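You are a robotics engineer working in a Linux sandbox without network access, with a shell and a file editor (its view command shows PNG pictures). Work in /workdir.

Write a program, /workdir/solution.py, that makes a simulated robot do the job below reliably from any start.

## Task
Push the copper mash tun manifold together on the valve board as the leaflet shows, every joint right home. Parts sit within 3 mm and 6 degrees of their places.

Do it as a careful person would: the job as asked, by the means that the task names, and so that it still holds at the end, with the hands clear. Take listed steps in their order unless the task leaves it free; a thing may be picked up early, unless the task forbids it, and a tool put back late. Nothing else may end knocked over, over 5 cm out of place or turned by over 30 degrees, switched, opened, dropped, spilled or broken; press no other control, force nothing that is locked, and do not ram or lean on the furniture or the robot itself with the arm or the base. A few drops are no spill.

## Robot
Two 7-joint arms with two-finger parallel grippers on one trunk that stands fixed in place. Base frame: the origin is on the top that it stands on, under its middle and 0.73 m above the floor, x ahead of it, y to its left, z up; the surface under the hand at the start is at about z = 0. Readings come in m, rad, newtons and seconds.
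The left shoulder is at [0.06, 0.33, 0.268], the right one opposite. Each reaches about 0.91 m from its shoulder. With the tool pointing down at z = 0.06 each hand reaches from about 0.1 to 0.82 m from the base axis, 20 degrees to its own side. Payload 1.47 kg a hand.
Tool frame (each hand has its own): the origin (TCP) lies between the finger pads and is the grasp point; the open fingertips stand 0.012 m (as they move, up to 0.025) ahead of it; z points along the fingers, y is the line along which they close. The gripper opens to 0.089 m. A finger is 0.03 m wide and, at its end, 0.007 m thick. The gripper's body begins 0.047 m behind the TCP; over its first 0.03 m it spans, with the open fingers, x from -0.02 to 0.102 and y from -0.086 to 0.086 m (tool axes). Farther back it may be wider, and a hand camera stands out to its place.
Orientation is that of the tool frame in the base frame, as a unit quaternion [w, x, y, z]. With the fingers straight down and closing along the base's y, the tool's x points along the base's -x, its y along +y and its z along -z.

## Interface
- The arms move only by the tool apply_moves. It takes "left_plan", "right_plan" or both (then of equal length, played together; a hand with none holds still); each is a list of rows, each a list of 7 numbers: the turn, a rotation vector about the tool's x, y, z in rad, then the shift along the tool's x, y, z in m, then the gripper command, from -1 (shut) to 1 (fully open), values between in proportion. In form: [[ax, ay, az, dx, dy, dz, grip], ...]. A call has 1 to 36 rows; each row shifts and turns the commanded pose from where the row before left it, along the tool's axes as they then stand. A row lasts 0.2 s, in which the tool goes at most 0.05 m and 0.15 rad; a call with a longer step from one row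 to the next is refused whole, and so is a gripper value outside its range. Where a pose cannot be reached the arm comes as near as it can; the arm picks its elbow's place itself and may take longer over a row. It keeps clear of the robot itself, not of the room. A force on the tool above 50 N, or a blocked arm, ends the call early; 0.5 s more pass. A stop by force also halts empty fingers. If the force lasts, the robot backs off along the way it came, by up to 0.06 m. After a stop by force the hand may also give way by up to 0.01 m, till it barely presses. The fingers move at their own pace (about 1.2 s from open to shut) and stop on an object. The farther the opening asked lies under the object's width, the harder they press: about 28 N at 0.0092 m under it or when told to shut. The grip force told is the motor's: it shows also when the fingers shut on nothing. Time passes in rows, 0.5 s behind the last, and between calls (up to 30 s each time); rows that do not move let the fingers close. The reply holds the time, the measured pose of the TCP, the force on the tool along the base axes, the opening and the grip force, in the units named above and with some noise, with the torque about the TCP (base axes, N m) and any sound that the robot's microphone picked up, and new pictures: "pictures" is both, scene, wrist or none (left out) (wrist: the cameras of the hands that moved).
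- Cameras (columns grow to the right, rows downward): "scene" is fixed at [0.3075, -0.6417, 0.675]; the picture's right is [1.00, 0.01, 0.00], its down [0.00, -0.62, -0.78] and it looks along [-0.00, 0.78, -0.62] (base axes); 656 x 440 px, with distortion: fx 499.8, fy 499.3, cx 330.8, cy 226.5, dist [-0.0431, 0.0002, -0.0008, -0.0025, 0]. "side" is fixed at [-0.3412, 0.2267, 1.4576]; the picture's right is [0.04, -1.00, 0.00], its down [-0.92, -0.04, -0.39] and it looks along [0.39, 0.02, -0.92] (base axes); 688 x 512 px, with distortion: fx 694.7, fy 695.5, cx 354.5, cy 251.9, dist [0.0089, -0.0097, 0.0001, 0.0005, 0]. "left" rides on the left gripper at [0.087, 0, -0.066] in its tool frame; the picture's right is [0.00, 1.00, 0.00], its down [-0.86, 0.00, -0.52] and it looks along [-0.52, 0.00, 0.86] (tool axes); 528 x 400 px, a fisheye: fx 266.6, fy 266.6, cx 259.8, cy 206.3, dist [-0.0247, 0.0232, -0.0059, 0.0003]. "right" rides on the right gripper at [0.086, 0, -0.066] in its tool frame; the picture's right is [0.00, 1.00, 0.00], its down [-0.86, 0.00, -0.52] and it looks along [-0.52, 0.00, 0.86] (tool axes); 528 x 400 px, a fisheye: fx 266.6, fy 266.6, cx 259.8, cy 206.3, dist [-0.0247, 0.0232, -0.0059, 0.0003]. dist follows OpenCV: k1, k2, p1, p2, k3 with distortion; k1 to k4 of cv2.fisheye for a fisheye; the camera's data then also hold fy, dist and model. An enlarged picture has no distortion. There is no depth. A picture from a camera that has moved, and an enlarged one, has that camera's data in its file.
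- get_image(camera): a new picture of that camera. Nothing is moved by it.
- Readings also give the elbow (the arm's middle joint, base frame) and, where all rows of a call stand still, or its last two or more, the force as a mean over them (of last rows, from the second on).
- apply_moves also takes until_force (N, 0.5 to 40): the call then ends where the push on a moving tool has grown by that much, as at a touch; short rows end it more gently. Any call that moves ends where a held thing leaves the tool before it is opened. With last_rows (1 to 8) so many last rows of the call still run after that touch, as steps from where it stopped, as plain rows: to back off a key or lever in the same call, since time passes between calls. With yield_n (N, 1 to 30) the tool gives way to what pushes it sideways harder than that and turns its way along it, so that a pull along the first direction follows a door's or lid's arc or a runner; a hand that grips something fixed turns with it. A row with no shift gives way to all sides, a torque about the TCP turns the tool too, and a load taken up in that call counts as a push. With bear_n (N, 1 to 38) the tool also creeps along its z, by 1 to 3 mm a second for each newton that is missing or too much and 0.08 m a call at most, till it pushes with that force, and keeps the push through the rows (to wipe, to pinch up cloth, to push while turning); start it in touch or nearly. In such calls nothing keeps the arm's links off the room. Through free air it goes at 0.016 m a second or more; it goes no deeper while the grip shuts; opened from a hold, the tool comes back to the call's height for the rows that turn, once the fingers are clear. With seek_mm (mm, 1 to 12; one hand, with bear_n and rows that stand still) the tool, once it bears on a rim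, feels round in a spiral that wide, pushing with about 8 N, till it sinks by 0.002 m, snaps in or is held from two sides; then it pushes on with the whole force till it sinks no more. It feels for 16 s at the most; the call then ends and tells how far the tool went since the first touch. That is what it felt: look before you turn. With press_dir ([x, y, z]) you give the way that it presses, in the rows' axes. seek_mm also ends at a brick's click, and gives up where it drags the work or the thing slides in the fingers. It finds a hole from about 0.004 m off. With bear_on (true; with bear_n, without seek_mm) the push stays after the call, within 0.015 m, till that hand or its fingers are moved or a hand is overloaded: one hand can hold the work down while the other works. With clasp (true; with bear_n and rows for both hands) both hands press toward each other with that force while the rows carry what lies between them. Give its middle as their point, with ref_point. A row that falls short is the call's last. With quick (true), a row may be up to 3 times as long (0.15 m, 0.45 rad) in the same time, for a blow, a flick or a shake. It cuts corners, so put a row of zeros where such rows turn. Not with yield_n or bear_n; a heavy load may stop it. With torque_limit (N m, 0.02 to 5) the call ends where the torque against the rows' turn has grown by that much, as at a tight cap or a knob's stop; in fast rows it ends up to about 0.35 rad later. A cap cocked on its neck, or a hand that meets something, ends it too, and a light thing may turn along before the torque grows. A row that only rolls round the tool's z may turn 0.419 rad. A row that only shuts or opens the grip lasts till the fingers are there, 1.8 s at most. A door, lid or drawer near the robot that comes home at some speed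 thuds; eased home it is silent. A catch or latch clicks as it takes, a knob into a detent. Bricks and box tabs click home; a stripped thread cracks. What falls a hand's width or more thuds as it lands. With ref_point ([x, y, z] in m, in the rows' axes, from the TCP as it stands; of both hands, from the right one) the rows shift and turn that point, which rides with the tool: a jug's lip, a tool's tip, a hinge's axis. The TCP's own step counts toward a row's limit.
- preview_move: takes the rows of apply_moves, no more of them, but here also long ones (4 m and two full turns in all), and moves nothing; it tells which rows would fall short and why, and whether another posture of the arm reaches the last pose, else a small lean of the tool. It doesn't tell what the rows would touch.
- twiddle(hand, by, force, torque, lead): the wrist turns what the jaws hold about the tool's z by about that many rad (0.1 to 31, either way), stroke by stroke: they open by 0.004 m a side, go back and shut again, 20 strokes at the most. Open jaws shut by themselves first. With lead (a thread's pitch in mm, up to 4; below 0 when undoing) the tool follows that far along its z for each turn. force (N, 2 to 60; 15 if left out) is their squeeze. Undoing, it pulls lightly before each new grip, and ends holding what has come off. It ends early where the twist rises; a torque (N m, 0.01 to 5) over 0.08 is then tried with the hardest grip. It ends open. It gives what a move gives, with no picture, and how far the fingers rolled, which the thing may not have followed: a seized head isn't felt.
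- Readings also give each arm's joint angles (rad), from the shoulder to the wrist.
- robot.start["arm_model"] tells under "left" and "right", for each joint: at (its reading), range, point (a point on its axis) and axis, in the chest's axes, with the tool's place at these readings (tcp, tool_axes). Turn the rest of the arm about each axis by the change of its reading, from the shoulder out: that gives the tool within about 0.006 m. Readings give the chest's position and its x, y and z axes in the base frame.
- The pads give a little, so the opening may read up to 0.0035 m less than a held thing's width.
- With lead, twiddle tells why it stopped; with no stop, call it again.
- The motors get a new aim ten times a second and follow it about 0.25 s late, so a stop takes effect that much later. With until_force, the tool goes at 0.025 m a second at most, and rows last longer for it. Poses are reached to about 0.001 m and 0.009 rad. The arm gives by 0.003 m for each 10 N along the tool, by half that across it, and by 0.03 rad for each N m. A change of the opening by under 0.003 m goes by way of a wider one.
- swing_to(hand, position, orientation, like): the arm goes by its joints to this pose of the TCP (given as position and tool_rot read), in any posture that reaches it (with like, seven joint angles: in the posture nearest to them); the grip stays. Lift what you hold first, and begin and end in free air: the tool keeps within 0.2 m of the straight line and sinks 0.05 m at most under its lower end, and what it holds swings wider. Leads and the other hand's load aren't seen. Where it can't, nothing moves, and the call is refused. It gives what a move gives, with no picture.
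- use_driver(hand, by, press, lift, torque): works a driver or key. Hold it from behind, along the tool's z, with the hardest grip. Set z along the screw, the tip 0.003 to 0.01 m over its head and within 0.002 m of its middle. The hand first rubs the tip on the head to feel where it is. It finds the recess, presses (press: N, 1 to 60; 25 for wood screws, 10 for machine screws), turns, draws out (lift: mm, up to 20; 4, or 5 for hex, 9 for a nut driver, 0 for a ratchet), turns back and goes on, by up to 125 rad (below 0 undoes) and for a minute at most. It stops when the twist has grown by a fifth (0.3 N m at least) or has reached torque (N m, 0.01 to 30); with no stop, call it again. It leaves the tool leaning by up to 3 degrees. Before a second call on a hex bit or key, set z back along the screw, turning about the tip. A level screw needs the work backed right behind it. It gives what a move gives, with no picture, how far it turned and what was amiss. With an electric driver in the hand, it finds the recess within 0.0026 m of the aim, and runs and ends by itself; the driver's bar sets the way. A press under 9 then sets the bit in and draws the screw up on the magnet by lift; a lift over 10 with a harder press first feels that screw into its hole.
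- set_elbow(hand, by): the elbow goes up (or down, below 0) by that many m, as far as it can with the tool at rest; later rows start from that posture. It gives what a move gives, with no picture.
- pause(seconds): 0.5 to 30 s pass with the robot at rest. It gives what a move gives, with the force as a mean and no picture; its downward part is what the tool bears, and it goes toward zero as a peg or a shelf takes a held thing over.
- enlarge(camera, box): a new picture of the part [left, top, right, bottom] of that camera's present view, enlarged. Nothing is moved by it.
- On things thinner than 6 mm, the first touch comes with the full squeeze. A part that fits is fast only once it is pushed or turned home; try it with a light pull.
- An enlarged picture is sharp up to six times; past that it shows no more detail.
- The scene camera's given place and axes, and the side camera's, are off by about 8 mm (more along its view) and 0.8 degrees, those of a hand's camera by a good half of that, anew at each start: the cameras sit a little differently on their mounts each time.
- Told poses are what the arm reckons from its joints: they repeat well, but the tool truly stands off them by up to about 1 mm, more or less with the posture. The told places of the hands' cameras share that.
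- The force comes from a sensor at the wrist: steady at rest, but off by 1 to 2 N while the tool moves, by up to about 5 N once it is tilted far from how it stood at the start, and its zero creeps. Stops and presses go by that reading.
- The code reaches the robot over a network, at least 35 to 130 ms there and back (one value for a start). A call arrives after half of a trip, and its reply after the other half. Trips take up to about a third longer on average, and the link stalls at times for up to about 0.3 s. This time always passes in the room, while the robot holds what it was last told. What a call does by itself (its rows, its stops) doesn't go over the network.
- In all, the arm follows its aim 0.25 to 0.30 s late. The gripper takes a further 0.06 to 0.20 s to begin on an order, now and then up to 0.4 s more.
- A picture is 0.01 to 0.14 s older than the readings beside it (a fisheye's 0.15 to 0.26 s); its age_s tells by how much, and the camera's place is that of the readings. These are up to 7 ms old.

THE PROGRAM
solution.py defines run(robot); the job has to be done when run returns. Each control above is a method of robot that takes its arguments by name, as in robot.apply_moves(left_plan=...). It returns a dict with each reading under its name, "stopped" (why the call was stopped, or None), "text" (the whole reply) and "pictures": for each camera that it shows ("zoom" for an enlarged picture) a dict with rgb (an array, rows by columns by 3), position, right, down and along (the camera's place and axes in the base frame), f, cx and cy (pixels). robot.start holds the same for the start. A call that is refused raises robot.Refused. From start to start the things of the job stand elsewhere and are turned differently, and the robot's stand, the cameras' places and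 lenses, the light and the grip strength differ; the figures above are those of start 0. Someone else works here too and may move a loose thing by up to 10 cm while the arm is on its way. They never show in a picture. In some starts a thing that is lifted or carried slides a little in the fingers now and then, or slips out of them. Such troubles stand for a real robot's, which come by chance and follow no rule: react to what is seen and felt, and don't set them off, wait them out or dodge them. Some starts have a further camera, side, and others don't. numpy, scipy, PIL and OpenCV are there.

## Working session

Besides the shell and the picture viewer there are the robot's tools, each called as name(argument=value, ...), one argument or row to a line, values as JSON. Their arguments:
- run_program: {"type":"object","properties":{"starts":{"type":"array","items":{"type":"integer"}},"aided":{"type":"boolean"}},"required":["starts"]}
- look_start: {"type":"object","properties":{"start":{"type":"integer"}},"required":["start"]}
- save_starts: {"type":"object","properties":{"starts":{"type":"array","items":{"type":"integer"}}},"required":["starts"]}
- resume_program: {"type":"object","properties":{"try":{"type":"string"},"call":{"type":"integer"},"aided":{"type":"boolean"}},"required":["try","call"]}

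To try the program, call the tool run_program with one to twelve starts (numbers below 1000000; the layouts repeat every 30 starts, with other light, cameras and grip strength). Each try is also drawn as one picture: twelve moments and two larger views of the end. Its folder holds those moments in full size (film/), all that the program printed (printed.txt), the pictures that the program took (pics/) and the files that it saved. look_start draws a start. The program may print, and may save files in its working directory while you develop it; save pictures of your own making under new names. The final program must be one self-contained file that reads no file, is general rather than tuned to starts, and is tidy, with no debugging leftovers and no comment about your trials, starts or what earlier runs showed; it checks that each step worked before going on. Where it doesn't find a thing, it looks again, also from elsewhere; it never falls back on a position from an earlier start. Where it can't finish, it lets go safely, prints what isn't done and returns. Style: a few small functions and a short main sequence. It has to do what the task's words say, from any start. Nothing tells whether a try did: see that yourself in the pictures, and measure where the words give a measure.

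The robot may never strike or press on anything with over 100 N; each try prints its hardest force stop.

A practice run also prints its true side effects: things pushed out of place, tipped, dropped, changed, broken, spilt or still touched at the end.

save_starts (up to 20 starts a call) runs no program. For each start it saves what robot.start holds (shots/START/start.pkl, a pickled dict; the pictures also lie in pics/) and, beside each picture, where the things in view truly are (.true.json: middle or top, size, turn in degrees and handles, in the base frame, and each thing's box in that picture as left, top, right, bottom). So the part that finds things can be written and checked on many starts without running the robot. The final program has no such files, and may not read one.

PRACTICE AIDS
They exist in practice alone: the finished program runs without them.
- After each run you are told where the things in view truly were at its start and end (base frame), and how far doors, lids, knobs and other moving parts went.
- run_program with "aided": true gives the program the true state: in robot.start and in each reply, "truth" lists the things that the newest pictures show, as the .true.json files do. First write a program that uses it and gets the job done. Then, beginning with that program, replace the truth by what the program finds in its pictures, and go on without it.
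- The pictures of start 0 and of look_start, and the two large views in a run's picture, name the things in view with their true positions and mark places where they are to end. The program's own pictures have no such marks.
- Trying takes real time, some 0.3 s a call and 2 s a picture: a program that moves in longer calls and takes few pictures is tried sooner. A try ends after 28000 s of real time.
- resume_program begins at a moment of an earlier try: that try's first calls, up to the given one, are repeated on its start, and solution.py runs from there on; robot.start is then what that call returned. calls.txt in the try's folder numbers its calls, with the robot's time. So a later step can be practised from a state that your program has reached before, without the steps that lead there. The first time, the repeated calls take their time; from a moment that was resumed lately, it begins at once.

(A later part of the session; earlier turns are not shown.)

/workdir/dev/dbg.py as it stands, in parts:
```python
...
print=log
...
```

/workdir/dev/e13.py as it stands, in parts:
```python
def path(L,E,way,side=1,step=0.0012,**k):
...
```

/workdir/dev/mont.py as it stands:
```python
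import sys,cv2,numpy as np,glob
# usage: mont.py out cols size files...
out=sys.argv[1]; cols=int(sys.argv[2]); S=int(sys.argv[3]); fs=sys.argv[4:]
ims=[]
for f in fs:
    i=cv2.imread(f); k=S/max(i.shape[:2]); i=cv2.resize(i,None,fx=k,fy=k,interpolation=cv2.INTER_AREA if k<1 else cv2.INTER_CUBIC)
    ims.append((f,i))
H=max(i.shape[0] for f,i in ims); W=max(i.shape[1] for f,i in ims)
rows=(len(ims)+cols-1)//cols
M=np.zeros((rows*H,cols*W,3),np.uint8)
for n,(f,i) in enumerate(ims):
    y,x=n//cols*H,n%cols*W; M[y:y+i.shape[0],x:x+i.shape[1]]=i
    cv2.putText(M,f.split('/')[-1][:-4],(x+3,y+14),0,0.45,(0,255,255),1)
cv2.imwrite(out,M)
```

```bash
cd /workdir; for s in 0 9; do echo == $s; grep -E "With [0-9]+ parts|JOINED|ADJUSTED|FINISHED|TRUE|Trace|Error|END|SHOVED|PREP|Not done|REFUSED|not where" runs/030_start$s/log.txt | cut -c1-260; done
```

```text
== 0
[97 120s] PREPARED ['left', 'right'] 15 mill [ 0.011 -0.579  0.029]
[158 210s] JOINED 0 left 1 0.63 0:[0.4 -0.6]T[0.5 -0.1]
[224 293s] JOINED 1 left 1 0.9 0:[0.5 -0.6]T[0.4 -0.1] 1:[-1.3 0. ]T[-1.1 -0.4]
[288 372s] JOINED 2 left 1 0.63 0:[0.6 -0.5]T[0.4 -0.1] 2:[0.1 -0.6]T[0.4 -0.2]
[305 394s] With 3 parts fitted: the fingers missed the short pipe.
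[376 481s] JOINED 3 left 1 0.89 0:[0.6 -0.5]T[0.4 -0.1] 2:[0.5 -0.7]T[1.4 -1.2] 3:[-0.2 -0.5]T[-0.1 -0.4]
[442 567s] JOINED 4 left 1 0.63 0:[0.6 -0.5]T[0.4 -0.2] 2:[0.7 -0.8]T[1.4 -1.1] 4:[0.1 -0.2]T[0.4 -0.1]
[510 658s] JOINED 5 left 1 0.89 0:[0.6 -0.5]T[0.3 -0.2] 2:[0.7 -0.8]T[1.3 -1.1] 4:[0.5 -0.4]T[1.1 0. ] 5:[-0.6 0.1]T[-0.2 -0.2]
[603 797s] JOINED 6 left 1 0.62 0:[0.6 -0.5]T[0.3 -0.2] 2:[0.7 -0.8]T[1.3 -1.1] 4:[0.8 -0.3]T[1.2 -0. ] 6:[0.2 -0.3]
[668 878s] JOINED 7 left 1 1.16 0:[-0. -0.4]T[0.3 -0.2] 2:[0.7 -0.8]T[0.2 -1.1] 4:[0.8 -0.3]T[1.2 -0.1] 6:[0.2 -0.3] 7:[-1.5 -1.2]T[-0.6 0.1]
[733 956s] JOINED 8 left 1 1.11 0:[-0. -0.4]T[0.5 -1.2] 2:[-0.3 -0.7]T[0.3 -1.1] 4:[0.8 -0.3]T[1.2 -0. ] 6:[0.2 -0.3] 7:[-1.5 -1.2]T[-0.6 0. ] 8:[-1.9 -2.4]T[-0.6 -1.9]
[800 1046s] JOINED 9 left 1 1.15 0:[-0. -0.4]T[0.5 -1.2] 2:[-0.3 -0.7]T[0.3 -1.1] 4:[-0.3 -1. ]T[0.3 -1.1] 6:[0.2 -0.3] 7:[-1.5 -1.2]T[-0.6 0.1] 8:[-1.7 -2.4]T[-0.6 -1.9] 9:[-1.5 -2.7]T[-0.6 -1.8]
[826 1070s] ADJUSTED 9 fault 0.8 0:[-0. -0.4]T[0.6 -1.1] 2:[-0.3 -0.7]T[0.5 -1.2] 4:[0.5 -1.5]T[1.5 -1.3] 6:[0.2 -0.3] 7:[-1.5 -1.2]T[-0.6 0.2] 8:[-1.7 -2.4]T[-0.6 -1.9] 9:[0.1 -0.8]T[1.4 -1. ]
[889 1160s] JOINED 10 left 1 1.33 0:[-0. -0.4]T[0.4 -1.3] 2:[-0.3 -0.7]T[0.2 -1.1] 4:[0.5 -1.5]T[1.2 -1. ] 6:[-0.5 -0.7] 7:[-1.5 -1.2]T[-0.6 -0. ] 8:[-1.7 -2.4]T[-0.6 -1.9] 9:[0.1 -0.8]T[1.4 -0.7] 10:[0.6 -2.6]T[1.4 -1.6]
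[939 1220s] With 11 parts fitted: the joint is not where it should be.
[1017 1297s] With 11 parts fitted: the joint is not where it should be.
[1095 1373s] With 11 parts fitted: the joint is not where it should be.
[1166 1442s] With 11 parts fitted: the stop end has slipped.
[1226 1500s] With 11 parts fitted: the stop end has moved.
[1297 1569s] With 11 parts fitted: the joint is not where it should be.
[1375 1645s] With 11 parts fitted: the joint is not where it should be.
[1477 1758s] With 11 parts fitted: the joint is not where it should be.
[1543 1824s] With 11 parts fitted: the stop end has moved.
[1669 1984s] With 11 parts fitted: the joint is not where it should be.
[1747 2066s] With 11 parts fitted: the joint is not where it should be.
[1825 2146s] With 11 parts fitted: the joint is not where it should be.
[1903 2225s] With 11 parts fitted: the joint is not where it should be.
[1981 2304s] With 11 parts fitted: the joint is not where it should be.
[2059 2383s] With 11 parts fitted: the joint is not where it should be.
[2153 2482s] JOINED 11 left 1 4.82 0:[-0.1 -0.6]T[0.5 -1.2] 2:[-0.3 -1.1]T[0.4 -1.1] 4:[0.6 -1.2]T[1.4 -1.1] 6:[0.7 -1. ] 8:[-1.7 -1.7]T[-0.6 -1.9] 9:[0.1 -1. ]T[1.4 -0.9] 10:[0. -1.7]T[1.4 -1.8] 11:[-0.9 -1.4]T[-0.6 -0.4]
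[2179 2510s] With 12 parts fitted: the stop end has slid in the fingers.
[2272 2612s] JOINED 12 left 1 2.57 0:[-0.1 -0.9]T[0.4 -1.2] 2:[-0.2 -1. ]T[0.3 -1.1] 4:[0.6 -1.2]T[1.3 -1. ] 6:[0.9 -1.2] 9:[0.2 -1. ]T[1.4 -0.7] 10:[0.3 -1.8]T[1.4 -1.6] 11:[-1.5 -1. ]T[-0.5 -0.5] 12:[-0.4 -2.5]T[0.5 -2.4]
[2338 2696s] JOINED 13 left 1 0.62 0:[-0.1 -0.9]T[0.4 -1.2] 2:[-0.2 -1. ]T[0.3 -1.1] 4:[0.2 -1.2]T[1.3 -1. ] 6:[0.9 -1.2] 10:[0.3 -1.8]T[1.4 -1.7] 11:[-1.5 -1. ]T[-0.5 -0.5] 12:[-0.4 -2.5]T[0.5 -2.4] 13:[-0. -2.8]T[0.5 -2.3]
[2404 2783s] JOINED 14 left 1 0.62 0:[-0.1 -0.9]T[0.4 -1.3] 2:[-0.2 -1. ]T[0.2 -1.1] 4:[0.2 -1.2]T[1.2 -1. ] 6:[-0.6 -0.6] 11:[-1.5 -1. ]T[-0.4 -0.5] 12:[-0.4 -2.5]T[0.6 -2.4] 13:[-0. -2.8]T[0.6 -2.2] 14:[1.2 -3.2]T[1.6 -2.1]
[2448 2821s] ADJUSTED 11 fault 1.5 0:[-0.4 -0.6]T[0.5 -1.2] 2:[-0.1 -1.2]T[0.4 -1.1] 4:[0.3 -1.1]T[1.4 -1.1] 6:[-0.5 -0.6] 11:[0.1 0.9]T[1.4 1.6] 12:[-0.4 -2.5]T[0.4 -2.4] 13:[-0. -2.8]T[0.4 -2.4] 14:[1.2 -3.2]T[1.4 -2.3]
[2474 2848s] ADJUSTED 12 fault 1.1 0:[-0.4 -0.6]T[0.5 -1.2] 2:[-0.2 -1.5]T[0.4 -1.1] 4:[0.3 -1.1]T[1.4 -1.1] 6:[-0.5 -0.6] 11:[0.1 0.9]T[1.4 1.6] 12:[0.4 -1.1]T[1.4 -0.4] 13:[-0. -2.8]T[0.4 -2.4] 14:[1.2 -3.2]T[1.4 -2.3]
[2502 2873s] ADJUSTED 13 fault 0.9 0:[-0.4 -0.6]T[0.5 -1.2] 2:[-0.2 -1.5]T[0.4 -1.1] 4:[0.5 -1.3]T[1.4 -1.1] 6:[-0.5 -0.6] 11:[0.1 0.9]T[1.4 1.6] 12:[0.4 -1.1]T[1.4 -0.4] 13:[-0.1 -0.5]T[1.4 -0.4] 14:[1.2 -3.2]T[1.4 -2.4]
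[2530 2898s] ADJUSTED 14 fault 1.2 0:[-0.4 -0.6]T[0.6 -1.1] 2:[-0.2 -1.5]T[0.4 -1.2] 4:[0.5 -1.3]T[1.4 -1.2] 6:[0.1 -0.9] 11:[0.1 0.9]T[1.4 1.6] 12:[0.4 -1.1]T[1.4 -0.4] 13:[-0.1 -0.5]T[1.4 -0.4] 14:[-0.3 -1.1]T[0.4 -0.4]
[2562 2927s] ADJUSTED 2 fault 0.5 0:[-0.2 -0.5]T[0.4 -1.2] 2:[-0.3 0.4]T[0.4 -0.1] 4:[0.5 -1.3]T[0.4 -1.1] 6:[0.1 -0.9] 11:[0.1 0.9]T[1.4 1.6] 12:[0.4 -1.1]T[1.4 -0.4] 13:[-0.1 -0.5]T[1.4 -0.4] 14:[-0.3 -1.1]T[0.4 -0.4]
[2602 2964s] ADJUSTED 12 fault 0.3 0:[-0.2 -0.5]T[0.3 -1.2] 2:[-0.7 0.4]T[0.3 -0.1] 4:[0.1 -0.7]T[0.3 -1. ] 6:[-0.5 -0.8] 11:[0.3 0.9]T[1.5 1.5] 12:[0.2 -0.2]T[1.5 0.6] 13:[-0.1 -0.5]T[1.5 -0.2] 14:[-0.3 -1.1]T[0.5 -0.1]
[2642 2991s] FINISHED 0:[-0.4 -0.5]T[0.1 -1.3] 2:[-0.6 0.1]T[0.1 -0.1] 4:[-0.2 -0.5]T[0.1 -0.8] 6:[-0.5 -0.5] 11:[0.2 0.7]T[1.7 1.4] 12:[0.5 -0.3]T[1.7 0.7] 13:[0.2 -0.5]T[1.7 -0.1] 14:[-0.5 -0.4]T[0.7 0.2]
[2643 2991s] TRUE errors [ 1.4  0.8  0.4  0.9  0.9  1.2 17.9  1.5  1.1  1.8  1.7  2.2  1.8  1.7  0.7] worst 17.9
[2644 2994s] END real 3194 cpu 206
== 9
[99 139s] PREPARED ['left', 'right'] 15 mill [ 0.02  -0.591  0.029]
[119 163s] With 0 parts fitted: the tee has slipped.
[193 269s] JOINED 0 left 1 0.63 0:[0.3 -0.6]T[0. -0.4]
[259 354s] JOINED 1 left 1 0.89 0:[0.4 -0.6]T[0.1 -0.4] 1:[-0.4 -0.3]T[-1.4 -0.5]
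[327 448s] JOINED 2 left 1 0.63 0:[0.5 -0.5]T[0. -0.4] 2:[-0.1 -0.9]T[1. -1.1]
[392 530s] JOINED 3 left 1 0.89 0:[0.5 -0.5]T[0.1 -0.4] 2:[0.3 -0.8]T[1.1 -1.1] 3:[-0. -0.4]T[-0.4 -0.1]
[460 627s] JOINED 4 left 1 0.63 0:[0.5 -0.5]T[0.1 -0.4] 2:[0.7 -0.4]T[1.1 -0.1] 4:[1.2 -0.3]T[2. -0.7]
[524 709s] JOINED 5 left 1 0.89 0:[0.5 -0.5]T[0. -0.4] 2:[0.7 -0.4]T[1. -1.1] 4:[1.4 -0.3]T[2. 0.3] 5:[-0.1 0. ]T[-0.5 0.3]
[590 798s] JOINED 6 left 1 0.63 0:[0.5 -0.5]T[-0. -0.5] 2:[0.7 -0.4]T[1. -0.] 4:[1.1 -0.1]T[2. 0.4] 6:[1.7 0.3]T[2.2 0.8]
[655 891s] JOINED 7 left 1 1.3 0:[-0.5 -0.7]T[0.3 -1.4] 2:[0.7 -0.4]T[-0.2 -1. ] 4:[1.1 -0.1]T[0.8 0.3] 6:[1.7 0.3]T[1.2 0.7] 7:[-0.9 -2.3]T[-0.6 -2.2]
[720 976s] JOINED 8 left 1 1.28 0:[-0.5 -0.7]T[0.3 -1.4] 2:[-0.5 -1.4]T[-0. -2.] 4:[1.1 -0.1]T[-0.2 -0.6] 6:[1.7 0.3]T[1.1 0.9] 7:[-0.9 -2.3]T[-0.6 -2.2] 8:[-0.9 -2.1]T[-0.6 -1.8]
[784 1067s] JOINED 9 left 1 1.28 0:[-0.5 -0.7]T[0.3 -1.4] 2:[-0.5 -1.4]T[0. -2.1] 4:[-0.8 -1.1]T[0. -1.7] 6:[1.7 0.3]T[-1.  0.9] 7:[-0.9 -2.3]T[-0.6 -2.1] 8:[-0.9 -2.1]T[-0.6 -1.8] 9:[-0.7 -2.8]T[0.4 -1.5]
[804 1099s] With 10 parts fitted: the drilled pipe has slipped.
[914 1230s] JOINED 10 left 1 1.29 0:[0.2 -0.7]T[0.2 -1.5] 2:[-0.6 -1.3]T[-0.1 -2. ] 4:[-0.6 -0.9]T[-0.1 -1.6] 6:[-0.9 -1.4]T[-0.8 -1.1] 7:[-1.5 -1.9]T[-0.6 -2.2] 8:[-1.6 -1.2]T[-0.6 -1.8] 9:[-0.9 -1.8]T[0.5 -1.3] 10:[-0.7 -1.8]T[0.5 -0.9]
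[980 1319s] JOINED 11 left 1 0.47 0:[-0.2 -0.9]T[0.4 -1.4] 2:[-0.6 -1.3]T[0.1 -2.1] 4:[-0.6 -0.9]T[0.1 -1.8] 6:[-0.9 -1.4]T[-0.7 -1.5] 8:[-1.6 -1.2]T[-0.6 -1.8] 9:[-0.9 -1.8]T[0.4 -1.5] 10:[-0.7 -1.8]T[0.4 -1.3] 11:[-1.2 -1.1]T[-0.3 -0.6]
[982 1321s]   REFUSED swing_to it found no way there; nothing moved
[984 1323s]   REFUSED swing_to it found no way there; nothing moved
[999 1344s] With 12 parts fitted: a finger landed on something.
[1044 1396s] With 12 parts fitted: a finger landed on something.
[1103 1454s] With 12 parts fitted: the stop end has moved.
[1162 1515s] With 12 parts fitted: the stop end has moved.
[1250 1610s] JOINED 12 left 1 1.21 0:[0.1 -0.7]T[0.3 -1.4] 2:[-0.5 -2.4]T[-0. -3.] 4:[-0.7 -0.7]T[-0. -1.7] 6:[0.5 -1.6]T[-0.8 -1.3] 9:[-1.1 -1.7]T[0.4 -1.4] 10:[-0.5 -1. ]T[0.4 -1. ] 11:[-2.6 -1.2]T[-1.2 -1.7] 12:[-1.1 -1.7]T[-0.2 -1.3]
[1252 1613s]   REFUSED swing_to it found no way there; nothing moved
[1254 1615s]   REFUSED swing_to it found no way there; nothing moved
[1269 1638s] With 13 parts fitted: a finger landed on something.
[1288 1663s] With 13 parts fitted: a finger landed on something.
[1307 1688s] With 13 parts fitted: a finger landed on something.
[1326 1712s] With 13 parts fitted: a finger landed on something.
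[1339 1728s] With 13 parts fitted: the left arm would meet the robot itself.
[1357 1750s] With 13 parts fitted: a finger landed on something.
[1376 1775s] With 13 parts fitted: a finger landed on something.
[1395 1800s] With 13 parts fitted: a finger landed on something.
[1414 1825s] With 13 parts fitted: a finger landed on something.
[1433 1850s] With 13 parts fitted: a finger landed on something.
[1452 1874s] With 13 parts fitted: a finger landed on something.
[1471 1899s] With 13 parts fitted: a finger landed on something.
[1490 1924s] With 13 parts fitted: a finger landed on something.
[1509 1949s] With 13 parts fitted: a finger landed on something.
[1522 1964s] With 13 parts fitted: the left arm would meet the robot itself.
[1540 1988s] With 13 parts fitted: a finger landed on something.
[1559 2013s] With 13 parts fitted: a finger landed on something.
[1572 2028s] With 13 parts fitted: the left arm would meet the robot itself.
[1590 2052s] With 13 parts fitted: a finger landed on something.
[1609 2076s] With 13 parts fitted: a finger landed on something.
[1628 2102s] With 13 parts fitted: a finger landed on something.
[1647 2127s] With 13 parts fitted: a finger landed on something.
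[1661 2146s] With 13 parts fitted: the right arm would meet the robot itself.
[1675 2168s] With 13 parts fitted: the right arm would meet the robot itself.
[1694 2194s] With 13 parts fitted: a finger landed on something.
[1699 2199s] Not done: the next part could not be fitted. 13 of 15 parts are fitted.
[1700 2202s] END real 1931 cpu 211
```

```bash
cd /workdir && grep END runs/026*/log.txt; awk -F'[][ ]' '$2>=900 && $2<=945' runs/030_start0/log.txt | cut -c1-200; ls runs/030_start0/dbg | grep con_ | head -40; awk -F'[][ ]' '$2>=288 && $2<=306' runs/030_start0/log.txt | cut -c1-200
```

```text
runs/026_start0/log.txt:[819 1142s] END real 885 cpu 87
runs/026_start6/log.txt:[755 1301s] END real 1128 cpu 316
runs/026_start8/log.txt:[1189 1717s] END real 1390 cpu 230
runs/026_start9/log.txt:[1034 1407s] END real 1166 cpu 140
[900 1178s]   confirmed True stop end 123/130 0.0s | stop end err [ 0.4 -0.6 -0.5] dyaw -0.0 ttilt 0
[910 1192s]   carried 0.1s posture differs [-0.06 -0.21  0.    2.76 -0.03  0.97 -0.04] [-0.51 -0.23  0.47  2.76  0.09  0.97 -0.14]
[911 1194s]   stop: stopped in row 10 (left hand): FORCE
[913 1197s] FETCHED stop end [0.047  0.1532 0.0139]
[919 1202s]   recognise2 0.6s stop end [0.2713 0.3464 0.0281] yaw 1 tilt 3.9 q 0.87 | stop end err [-0.7  0.4 -2.9] dyaw -0.2 ttilt 0
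[926 1207s]   confirmed True stop end 91/127 0.0s | stop end err [ 0.1 -0.  -0.2] dyaw -0.5 ttilt 0
[936 1218s]   carried 0.0s 
[939 1220s]   confirmed True stop end 51/66 0.0s | stop end err [-0.  -0.3  0.4] dyaw -0.2 ttilt 0
[939 1220s]   confirmed False drilled pipe 9/28 0.1s | drilled pipe err [ 1.7 -0.   1. ] dyaw 0.9 ttilt 11
[939 1220s] With 11 parts fitted: the joint is not where it should be.
[944 1225s]   carried 0.0s 
[945 1228s]   stop: stopped in row 7 (left hand): FORCE
0208_con_shor.jpg
0494_con_shor.jpg
0939_con_dril.jpg
1017_con_dril.jpg
1095_con_dril.jpg
1226_con_stop.jpg
1297_con_dril.jpg
1375_con_dril.jpg
1477_con_dril.jpg
1543_con_stop.jpg
1669_con_dril.jpg
1747_con_dril.jpg
1825_con_dril.jpg
1903_con_dril.jpg
1981_con_dril.jpg
2059_con_dril.jpg
2137_con_dril.jpg
2256_con_dril.jpg
2322_con_stop.jpg
[288 372s]   confirmed True tee 213/235 0.2s | copper tee err [ 0.7  0.2 -0.4] dyaw 0.1 ttilt 0
[288 372s]   measured 2 [ 0.1 -0.6] fault 0.6 left
[288 372s] JOINED 2 left 1 0.63 0:[0.6 -0.5]T[0.4 -0.1] 2:[0.1 -0.6]T[0.4 -0.2]
[294 378s]   recognise2 0.7s short pipe [ 0.5101 -0.0858  0.0104] yaw 174 tilt 2.7 q 0.93 | short pipe err [ 0.1  0.2 -0.6] dyaw -178.5 ttilt 0
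[294 378s]   plan 0.7s left cost 0.49 w 0.022 z [ 0.29 -0.03 -0.96] lay z [-0.   -0.25 -0.97]
[299 386s]   confirmed True short pipe 152/160 0.0s | short pipe err [-0.2  0.4 -0.6] dyaw -179.7 ttilt 0
[305 394s] With 3 parts fitted: the fingers missed the short pipe.
```

```bash
cd /workdir && d=runs/030_start0/dbg; python3 dev/mont.py /tmp/m.png 3 500 $d/0939_con_dril.jpg $d/1477_con_dril.jpg $d/2137_con_dril.jpg $d/1226_con_stop.jpg $d/1543_con_stop.jpg $d/2256_con_dril.jpg; sed -n 295,306p runs/030_start0/calls.txt | cut -c1-250; grep -E "^\[(1226|1543|2179|2137|2256) " runs/030_start0/log.txt | cut -c1-200
```

```text
295 381.6 s swing_to
296 381.7 s preview_move
297 385.4 s apply_moves
298 386.5 s pause
299 386.5 s enlarge
300 387.8 s apply_moves
301 388.9 s apply_moves
302 390.9 s apply_moves
303 392.1 s apply_moves
304 393.3 s apply_moves
305 394.5 s apply_moves
306 397.3 s swing_to
[1226 1500s]   confirmed False stop end 51/128 0.0s | stop end err [-0.9 -1.3 -5.2] dyaw -90.5 ttilt 0
[1226 1500s] With 11 parts fitted: the stop end has moved.
[1543 1824s]   confirmed False stop end 48/128 0.0s | stop end err [ 1.7  1.1 -2.9] dyaw 87.9 ttilt 0
[1543 1824s] With 11 parts fitted: the stop end has moved.
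[2137 2463s]   confirmed True stop end 51/68 0.0s | stop end err [ 0.1 -0.6  0.6] dyaw -0.8 ttilt 0
[2137 2463s]   confirmed True drilled pipe 24/41 0.1s | drilled pipe err [ 2.1 -5.2  1. ] dyaw -4.2 ttilt 11
[2179 2510s]   confirmed True stop end 38/53 0.0s | stop end err [ 5.5 -0.6  1.9] dyaw -0.4 ttilt 0
[2179 2510s] With 12 parts fitted: the stop end has slid in the fingers.
[2256 2592s]   confirmed True stop end 47/62 0.0s | stop end err [ 1.2 -0.9 -0. ] dyaw 0.1 ttilt 1
[2256 2592s]   confirmed True drilled pipe 48/83 0.1s | drilled pipe err [-5.9  7.7  1. ] dyaw -178.0 ttilt 101
```

View /tmp/m.png

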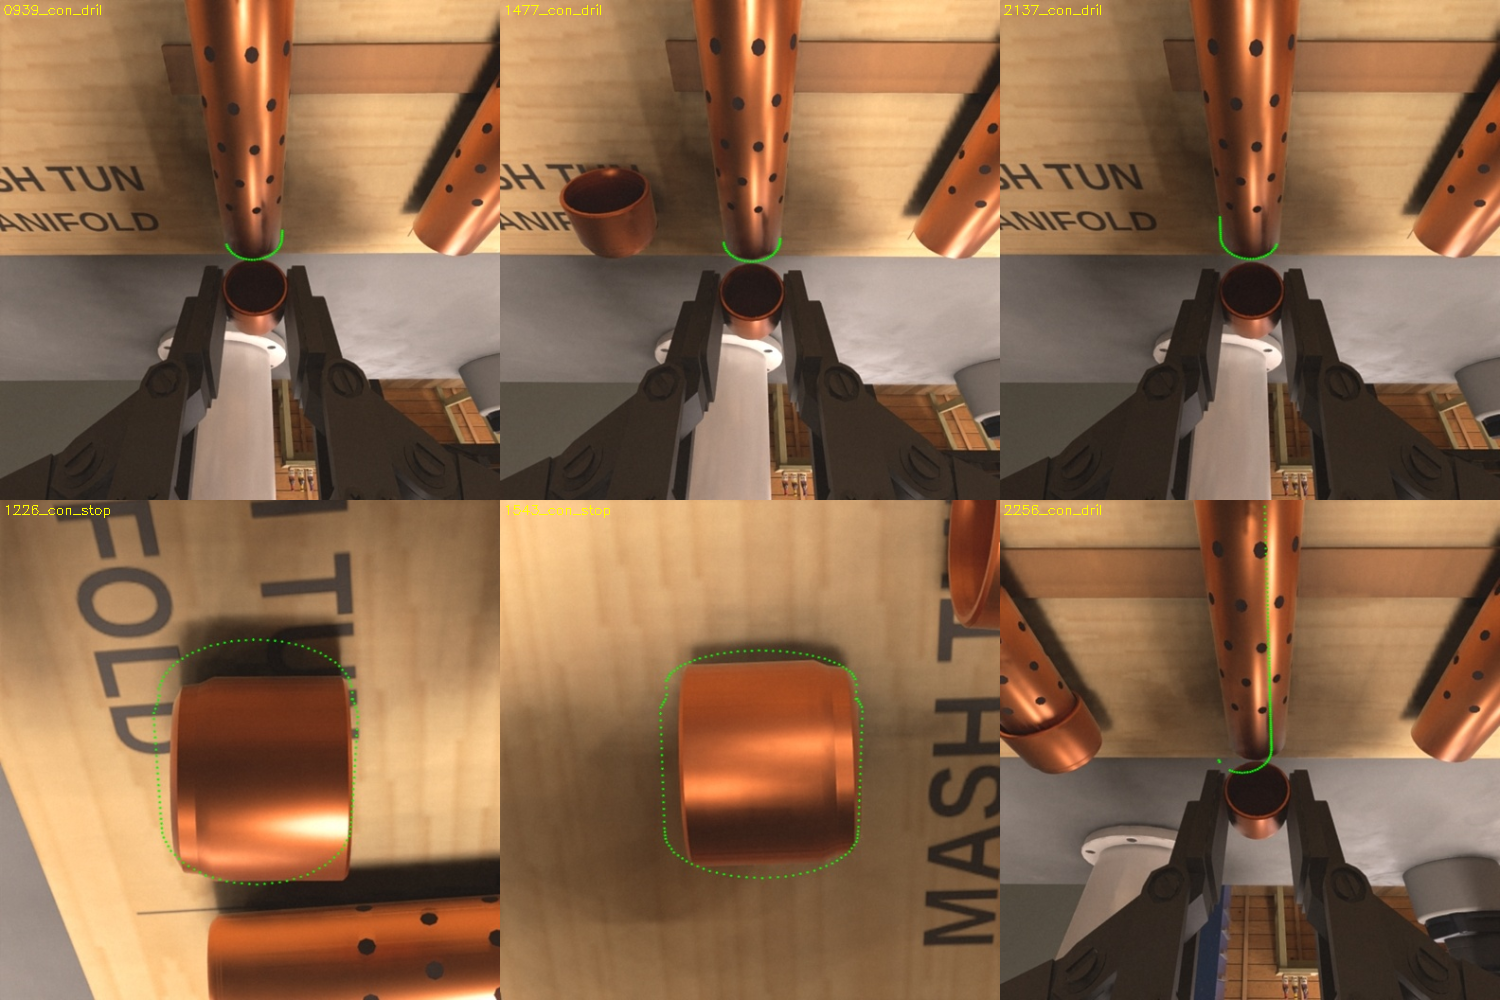

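```bash
cd /workdir && grep -h "recognise2.*s stop end" runs/030*/log.txt | sed 's/.*\] yaw/yaw/' | cut -c1-110 | uniq | awk 'NR<=70'; awk -F'[][ ]' '$2>=980 && $2<=1105' runs/030_start9/log.txt | grep -v "recognise1\|measured\|confirmed True \(tee\|dri\|elb\)" | cut -c1-200
```

```text
yaw 58 tilt 4.9 q 0.84 | stop end err [ 0.8  0.6 -0.5] dyaw 0.5 ttilt 0
yaw 1 tilt 3.9 q 0.87 | stop end err [-0.7  0.4 -2.9] dyaw -0.2 ttilt 0
yaw 0 tilt 0.8 q 0.87 | stop end err [-0.4  1.  -2.3] dyaw 0.0 ttilt 0
yaw -0 tilt 0.3 q 0.88 | stop end err [ 0.1  0.7 -3.1] dyaw -0.5 ttilt 0
yaw -1 tilt 1.1 q 0.87 | stop end err [-0.2  1.  -2.7] dyaw -0.2 ttilt 0
yaw -95 tilt 10.5 q 0.63 | stop end err [-0.9 -1.3 -5.2] dyaw -90.5 ttilt 0
yaw -6 tilt 1.9 q 0.86 | stop end err [-0.  -0.3 -1.7] dyaw -1.3 ttilt 0
yaw -6 tilt 1.3 q 0.88 | stop end err [ 0.6  1.5 -2.2] dyaw -0.4 ttilt 0
yaw 28 tilt 2.1 q 0.87 | stop end err [ 0.6  1.8 -2.8] dyaw -0.5 ttilt 0
yaw 0 tilt 2.2 q 0.84 | stop end err [-1.1  0.7 -2.8] dyaw 0.3 ttilt 0
yaw 88 tilt 9.9 q 0.66 | stop end err [ 1.7  1.1 -2.9] dyaw 87.9 ttilt 0
yaw 172 tilt 1.6 q 0.76 | stop end err [ 0.6 -0.  -1.6] dyaw 178.2 ttilt 0
yaw 178 tilt 3.1 q 0.81 | stop end err [-0.2 -0.  -1.8] dyaw -2.0 ttilt 0
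yaw 91 tilt 1.8 q 0.86 | stop end err [ 1.2  0.5 -1.9] dyaw 1.7 ttilt 0
yaw 89 tilt 2.0 q 0.90 | stop end err [ 0.3  1.2 -1.8] dyaw 0.1 ttilt 0
yaw 1 tilt 1.3 q 0.90 | stop end err [ 0.   1.3 -2.4] dyaw 1.1 ttilt 0
yaw 89 tilt 2.2 q 0.90 | stop end err [-0.2  0.7 -1.5] dyaw -0.0 ttilt 0
yaw 1 tilt 1.1 q 0.89 | stop end err [-0.6  0.5 -2.4] dyaw 0.8 ttilt 0
yaw 89 tilt 1.8 q 0.90 | stop end err [ 0.   1.1 -1.8] dyaw 0.1 ttilt 0
yaw -1 tilt 1.1 q 0.86 | stop end err [-0.7  1.  -3. ] dyaw 0.1 ttilt 0
yaw 86 tilt 2.3 q 0.83 | stop end err [-0.1 -0.2 -0.9] dyaw -1.6 ttilt 0
yaw 88 tilt 2.2 q 0.89 | stop end err [-0.2  1.1 -1.3] dyaw 0.0 ttilt 0
yaw 123 tilt 4.1 q 0.86 | stop end err [-1.1  0.2 -1.7] dyaw -0.1 ttilt 0
yaw 91 tilt 1.9 q 0.87 | stop end err [ 0.5  0.9 -0.9] dyaw 0.7 ttilt 0
yaw 140 tilt 3.3 q 0.87 | stop end err [-1.   0.2 -1.5] dyaw 0.0 ttilt 0
yaw 91 tilt 2.3 q 0.87 | stop end err [-0.2  0.9 -1.4] dyaw 0.7 ttilt 0
yaw 44 tilt 1.1 q 0.85 | stop end err [ 0.5  0.8 -1.8] dyaw 0.1 ttilt 0
yaw 2 tilt 3.9 q 0.82 | stop end err [-0.2  0.  -1.2] dyaw 1.6 ttilt 0
yaw -107 tilt 4.0 q 0.84 | stop end err [-0.4  0.3 -0.9] dyaw -3.0 ttilt 0
yaw -4 tilt 0.8 q 0.86 | stop end err [-0.6  0.3 -1.1] dyaw -0.4 ttilt 0
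yaw 1 tilt 3.3 q 0.84 | stop end err [-0.8  0.8 -1.8] dyaw 1.0 ttilt 0
yaw 86 tilt 9.2 q 0.69 | stop end err [ 1.9  1.8 -3.9] dyaw 86.2 ttilt 0
yaw 91 tilt 8.8 q 0.61 | stop end err [-0.8  1.6 -5.2] dyaw 91.5 ttilt 0
yaw -0 tilt 3.4 q 0.88 | stop end err [ 1.   1.3 -2.3] dyaw -0.4 ttilt 0
yaw -107 tilt 3.6 q 0.83 | stop end err [-0.6  0.4 -0.9] dyaw -2.8 ttilt 0
yaw -107 tilt 3.5 q 0.85 | stop end err [-0.8  1.  -1.4] dyaw -2.6 ttilt 0
yaw -107 tilt 3.8 q 0.85 | stop end err [-0.4  0.2 -0.9] dyaw -2.7 ttilt 0
yaw -105 tilt 2.2 q 0.82 | stop end err [-0.6  0.2 -0.8] dyaw -1.4 ttilt 0
yaw -107 tilt 3.7 q 0.84 | stop end err [-0.7  1.  -1.3] dyaw -2.8 ttilt 0
yaw -106 tilt 2.3 q 0.86 | stop end err [-0.7  0.9 -1.3] dyaw -1.8 ttilt 0
yaw -106 tilt 2.2 q 0.86 | stop end err [-0.6  0.1 -0.9] dyaw -1.6 ttilt 0
yaw -106 tilt 2.6 q 0.83 | stop end err [-0.5 -0.3 -0.6] dyaw -2.1 ttilt 0
yaw -106 tilt 2.7 q 0.82 | stop end err [-0.3 -0.3 -0.6] dyaw -2.0 ttilt 0
yaw -107 tilt 3.8 q 0.85 | stop end err [-0.7  0.5 -1. ] dyaw -2.8 ttilt 0
yaw -107 tilt 3.7 q 0.86 | stop end err [-0.9  1.  -1.5] dyaw -2.6 ttilt 0
yaw -107 tilt 3.8 q 0.82 | stop end err [-0.6  0.6 -1.1] dyaw -2.8 ttilt 0
yaw -107 tilt 3.9 q 0.86 | stop end err [-0.6  0.8 -1.4] dyaw -3.0 ttilt 0
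yaw -106 tilt 3.6 q 0.86 | stop end err [-0.8  1.4 -1.5] dyaw -2.4 ttilt 0
yaw -105 tilt 2.1 q 0.86 | stop end err [-0.9  1.6 -1.9] dyaw -1.2 ttilt 0
yaw -107 tilt 3.6 q 0.83 | stop end err [-0.6  0.1 -0.8] dyaw -2.9 ttilt 0
yaw -107 tilt 3.6 q 0.85 | stop end err [-0.6  0.6 -1.3] dyaw -2.5 ttilt 0
yaw -106 tilt 2.1 q 0.86 | stop end err [-0.9  1.2 -1.5] dyaw -1.5 ttilt 0
yaw -107 tilt 3.4 q 0.85 | stop end err [-0.7  0.5 -1. ] dyaw -2.8 ttilt 0
yaw -107 tilt 3.8 q 0.86 | stop end err [-0.7  0.6 -1.1] dyaw -2.8 ttilt 0
yaw -107 tilt 3.9 q 0.83 | stop end err [-0.4 -0.1 -0.8] dyaw -2.7 ttilt 0
yaw -106 tilt 3.1 q 0.87 | stop end err [-0.7  1.6 -1.6] dyaw -1.7 ttilt 0
yaw -101 tilt 2.8 q 0.85 | stop end err [-0.4  0.  -0.6] dyaw 2.6 ttilt 0
yaw -102 tilt 2.3 q 0.83 | stop end err [-0.2 -1.  -0. ] dyaw 2.0 ttilt 0
yaw -106 tilt 3.6 q 0.84 | stop end err [-0.7  0.9 -1.3] dyaw -2.5 ttilt 0
[980 1319s]   confirmed True stop end 91/104 0.2s | stop end err [ 1.7 -0.2  0. ] dyaw 0.4 ttilt 0
[980 1319s] JOINED 11 left 1 0.47 0:[-0.2 -0.9]T[0.4 -1.4] 2:[-0.6 -1.3]T[0.1 -2.1] 4:[-0.6 -0.9]T[0.1 -1.8] 6:[-0.9 -1.4]T[-0.7 -1.5] 8:[-1.6 -1.2]T[-0.6 -1.8] 9:[-0.9 -1.8]T[0.4 -1.5] 10:[-0.7 -1.8]
[982 1321s]   REFUSED swing_to it found no way there; nothing moved
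[984 1323s]   REFUSED swing_to it found no way there; nothing moved
[991 1331s]   recognise2 0.6s stop end [0.0586 0.2543 0.0131] yaw -107 tilt 4.0 q 0.84 | stop end err [-0.4  0.3 -0.9] dyaw -3.0 ttilt 0
[991 1331s]   plan 1.5s left cost 2.62 w 0.027 z [-0.03  0.64 -0.76] lay z [-0.22  0.55 -0.81]
[996 1340s]   confirmed True stop end 96/128 0.0s | stop end err [ 0.2  3.2 -0.9] dyaw 0.1 ttilt 0
[999 1344s] With 12 parts fitted: a finger landed on something.
[1011 1355s]   recognise2 0.6s stop end [0.3074 0.3353 0.0219] yaw -4 tilt 0.8 q 0.86 | stop end err [-0.6  0.3 -1.1] dyaw -0.4 ttilt 0
[1011 1355s]   plan 1.2s left cost 0.25 w 0.027 z [-0. -0. -1.] lay z [-0.01 -0.   -1.  ]
[1016 1364s]   confirmed True stop end 108/128 0.0s | stop end err [-0.9  0.  -1.1] dyaw -0.4 ttilt 0
[1026 1377s]   carried 0.0s posture differs [ 0.71 -0.35  0.    2.94  0.01  0.57  0.71] [ 0.34 -0.38  0.44  2.93  0.3   0.59  0.51]
[1027 1380s]   stop: stopped in row 10 (left hand): FORCE
[1029 1382s] FETCHED stop end [0.0469 0.1551 0.0127]
[1029 1382s]   posture differs left [ 0.71 -0.65  0.    2.82 -0.    0.96  0.71] [ 0.36 -0.67  0.35  2.81  0.27  1.    0.49]
[1034 1386s]   recognise2 0.6s stop end [0.2612 0.1548 0.0292] yaw 1 tilt 3.3 q 0.84 | stop end err [-0.8  0.8 -1.8] dyaw 1.0 ttilt 0
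[1041 1391s]   confirmed True stop end 100/128 0.0s | stop end err [-0.2  0.1 -0.2] dyaw 0.4 ttilt 0
[1044 1396s]   stop: stopped in row 6 (left hand): FORCE
[1044 1396s] With 12 parts fitted: a finger landed on something.
[1090 1439s]   confirmed True stop end 86/101 0.2s | stop end err [ 0.5 -0.4  0. ] dyaw -0.9 ttilt 0
[1096 1444s]   recognise2 4.2s stop end [0.2639 0.1558 0.0271] yaw 86 tilt 9.2 q 0.69 | stop end err [ 1.9  1.8 -3.9] dyaw 86.2 ttilt 0
[1096 1444s]   plan 1.5s left cost 0.82 w 0.027 z [ 0. -0. -1.] lay z [-0.16 -0.   -0.99]
[1103 1454s]   confirmed False stop end 57/128 0.0s | stop end err [ 1.9  1.8 -3.9] dyaw 86.2 ttilt 0
[1103 1454s] With 12 parts fitted: the stop end has moved.
```

```bash
cd /workdir && ls runs/030_start9/pics | wc -l; ls runs/030_start9/pics | head -5; ls runs/030_start9/pics | tail -3; ls runs/030_start9/; awk -F'[][ ]' '$2>=1044 && $2<=1250' runs/030_start9/log.txt | grep -v "recognise1\|confirmed True \(tee\|dri\|elb\)" | cut -c1-160 | head -50; cat runs/030_start9/printed.txt | head
```

```text
866
000_left.json
000_left.png
000_right.json
000_right.png
000_scene.json
980_zoom.png
985_zoom.json
985_zoom.png
calls.txt
ck
dbg
film
film.png
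log.txt
pics
printed.txt
solution.py
[1044 1396s]   stop: stopped in row 6 (left hand): FORCE
[1044 1396s] With 12 parts fitted: a finger landed on something.
[1062 1418s]   measured 0 [ 0.1 -0.7] fault 0.7 left
[1066 1421s]   measured 2 [-0.4 -1.4] fault 1.5 left
[1070 1423s]   measured 4 [-0.7 -0.8] fault 1.1 left
[1074 1426s]   measured 6 [-0.2 -0.9] fault 0.9 left
[1078 1430s]   measured 8 [-1.3 -1.4] fault 1.9 left
[1082 1433s]   measured 9 [-1.  -1.9] fault 2.2 left
[1086 1436s]   measured 10 [-0.9 -1. ] fault 1.4 left
[1090 1439s]   confirmed True stop end 86/101 0.2s | stop end err [ 0.5 -0.4  0. ] dyaw -0.9 ttilt 0
[1090 1439s]   measured 11 [-2.2 -1.2] fault 2.5 left
[1096 1444s]   recognise2 4.2s stop end [0.2639 0.1558 0.0271] yaw 86 tilt 9.2 q 0.69 | stop end err [ 1.9  1.8 -3.9] dyaw 86.2 ttilt 0
[1096 1444s]   plan 1.5s left cost 0.82 w 0.027 z [ 0. -0. -1.] lay z [-0.16 -0.   -0.99]
[1103 1454s]   confirmed False stop end 57/128 0.0s | stop end err [ 1.9  1.8 -3.9] dyaw 86.2 ttilt 0
[1103 1454s] With 12 parts fitted: the stop end has moved.
[1121 1475s]   measured 0 [-0.2 -0.7] fault 0.7 left
[1125 1478s]   measured 2 [-0.5 -1.3] fault 1.4 left
[1129 1481s]   measured 4 [-0.8 -0.9] fault 1.2 left
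[1133 1484s]   measured 6 [ 0.6 -2.1] fault 2.2 left
[1137 1488s]   measured 8 [-1.4 -1.2] fault 1.9 left
[1141 1491s]   measured 9 [-1. -2.] fault 2.2 left
[1145 1494s]   measured 10 [-0.9 -1.1] fault 1.4 left
[1149 1498s]   confirmed True stop end 85/100 0.1s | stop end err [ 0.6 -0.3  0. ] dyaw -1.3 ttilt 0
[1149 1498s]   measured 11 [-2.3 -1.3] fault 2.6 left
[1155 1503s]   recognise2 4.1s stop end [0.2612 0.1556 0.0258] yaw 91 tilt 8.8 q 0.61 | stop end err [-0.8  1.6 -5.2] dyaw 91.5 ttilt 0
[1155 1503s]   plan 1.6s left cost 1.18 w 0.027 z [-0. -0. -1.] lay z [-0.15 -0.   -0.99]
[1162 1515s]   confirmed False stop end 36/127 0.0s | stop end err [-0.8  1.6 -5.2] dyaw 91.5 ttilt 0
[1162 1515s] With 12 parts fitted: the stop end has moved.
[1180 1540s]   measured 0 [ 0.1 -0.7] fault 0.7 left
[1184 1543s]   measured 2 [-0.3 -1.3] fault 1.3 left
[1188 1546s]   measured 4 [-0.7 -0.7] fault 1.0 left
[1192 1548s]   measured 6 [ 0.5 -1.6] fault 1.7 left
[1196 1551s]   measured 8 [-1.3 -1.2] fault 1.7 left
[1200 1554s]   measured 9 [-1.1 -1.7] fault 2.1 left
[1204 1556s]   measured 10 [-0.5 -1. ] fault 1.1 left
[1208 1560s]   confirmed True stop end 85/100 0.1s | stop end err [ 0.4 -0.4  0. ] dyaw -1.1 ttilt 0
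[1208 1560s]   measured 11 [-2.6 -1.2] fault 2.9 left
[1214 1566s]   recognise2 0.7s stop end [0.263  0.1553 0.0287] yaw -0 tilt 3.4 q 0.88 | stop end err [ 1.   1.3 -2.3] dyaw -0.4 ttilt 0
[1221 1573s]   confirmed True stop end 93/126 0.0s | stop end err [-0.4  0.6 -0.2] dyaw -0.4 ttilt 0
[1231 1587s]   carried 0.0s 
[1234 1589s]   confirmed True stop end 68/78 0.0s | stop end err [-0.7  0.2  0.4] dyaw 0.5 ttilt 0
[1237 1596s]     creep miss [-0.1 -0.8  0.4] F [-0.   0.2 -0.1]
[1238 1599s]     creep miss [ 0.9  0.2 -1. ] F [0.5 0.2 0.6]
[1239 1600s]     creep miss [-0.4 -0.3  0.2] F [ 0.5  0.4 -0. ]
[1240 1601s]     creep miss [-0.2  0.5  0.1] F [0.1 0.2 0.1]
[1246 1606s]   measured 2 [-0.5 -2.4] fault 2.4 left
[1250 1610s]   confirmed True stop end 92/104 0.2s | stop end err [1.2 0.2 0. ] dyaw -0.2 ttilt 0
[1250 1610s]   measured 12 [-1.1 -1.7] fault 2.0 left
[1250 1610s] JOINED 12 left 1 1.21 0:[0.1 -0.7]T[0.3 -1.4] 2:[-0.5 -2.4]T[-0. -3.] 4:[-0.7 -0.7]T[-0. -1.7] 6:[0.5 -1.6]T[-0.8 -1.3] 9:[-1.1 -1.7]T[0.4 -1.4] 10
```

```bash
cd /workdir && d=runs/030_start9/pics; ls $d | grep -E "^(10[3-6][0-9]|99[0-9]|126[0-9])_.*png" | tr '\n' ' '; python3 dev/mont.py /tmp/m.png 3 500 $(ls $d/* | grep -E "/(1041|1038|996|989|1086|1090)_.*png")
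```

```text
1035_left.png 1036_zoom.png 1039_left.png 1040_zoom.png 1048_zoom.png 1051_zoom.png 1056_zoom.png 1063_left.png 1064_zoom.png 1065_zoom.png 1068_zoom.png 1262_left.png 1263_zoom.png 1266_left.png 1267_zoom.png Traceback (most recent call last):
  File "/workdir/dev/mont.py", line 8, in <module>
    H=max(i.shape[0] for f,i in ims); W=max(i.shape[1] for f,i in ims)
ValueError: max() iterable argument is empty
```

View /tmp/m.png

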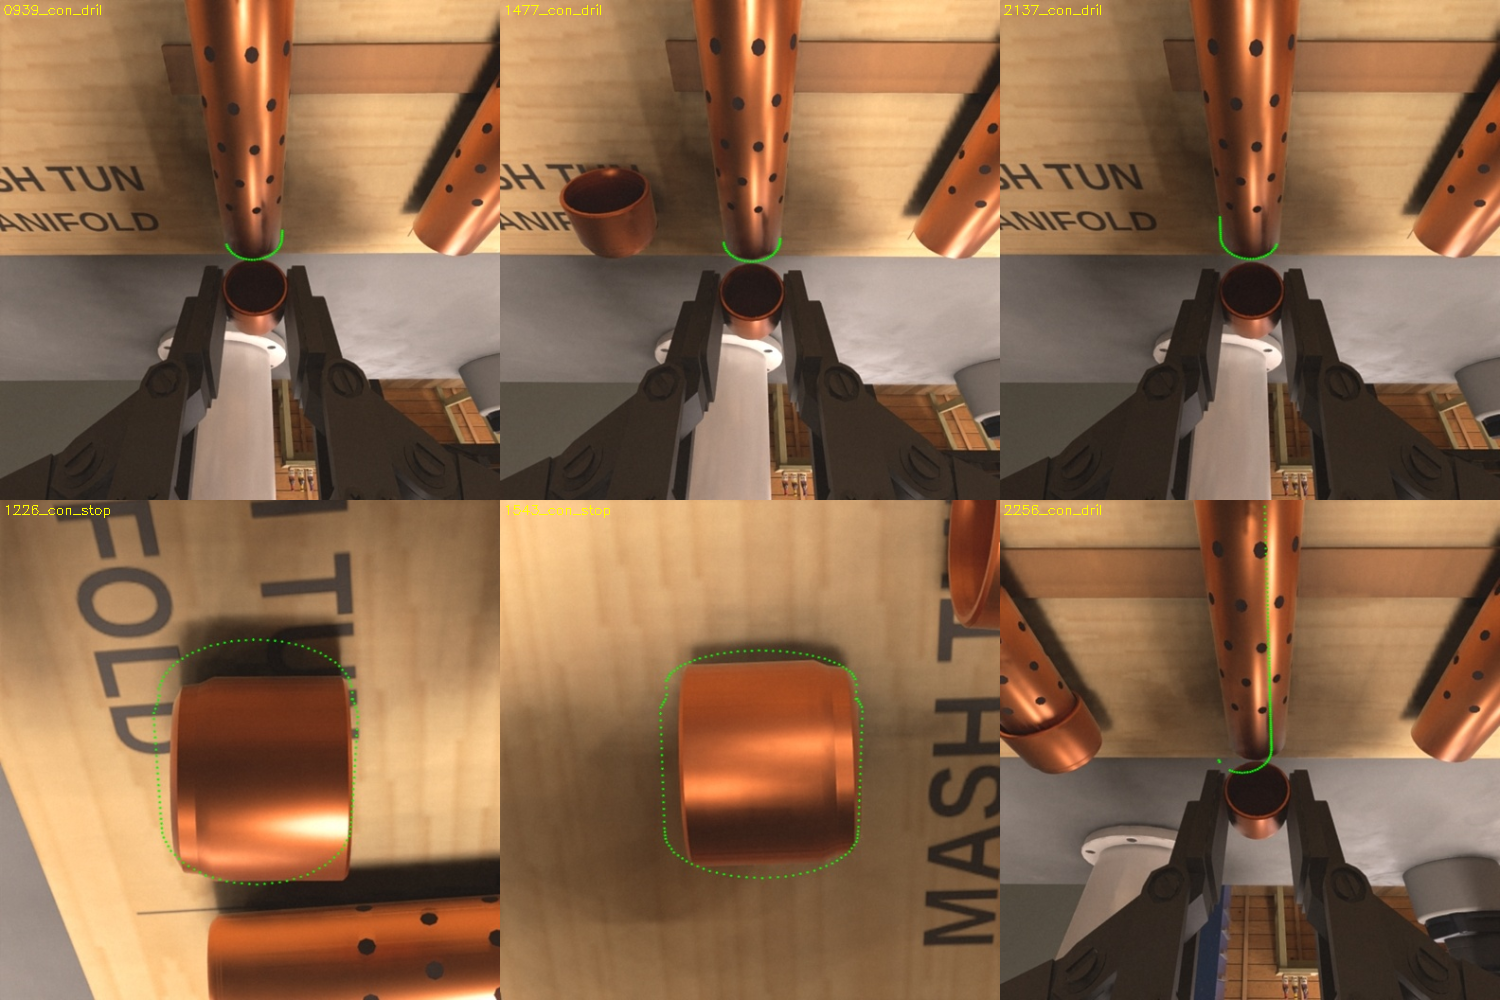

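```bash
cd /workdir && cat runs/030_start9/pics/985_zoom.json | head -c 600; echo; cat > dev/pic.py <<'E'
# usage: pic.py rundir call... -> picture files taken by those calls
import sys,glob,os
d=sys.argv[1]; L=[l.split() for l in open(d+'/calls.txt')]
shots=[int(l[0]) for l in L if l[-1] in('enlarge','get_image')]
files=sorted((f for f in glob.glob(d+'/pics/*.png') if int(os.path.basename(f).split('_')[0])>0),key=lambda f:int(os.path.basename(f).split('_')[0]))
assert len(shots)==len(files),(len(shots),len(files))
print(*[files[min(range(len(shots)),key=lambda i:abs(shots[i]-int(c)))] for c in sys.argv[2:]])
E
python3 dev/mont.py /tmp/m.png 3 500 $(python3 dev/pic.py runs/030_start9 1031 1037 1041 996 989 1090)
```

```text
{"position": [0.1295, 0.1476, 0.1468], "right": [0.6993, -0.7148, 0.0017], "down": [-0.6111, -0.5966, 0.5203], "along": [-0.3709, -0.3649, -0.854], "f": 1310.7, "cx": 280.9, "cy": 202.9, "age_s": 0.242}
```

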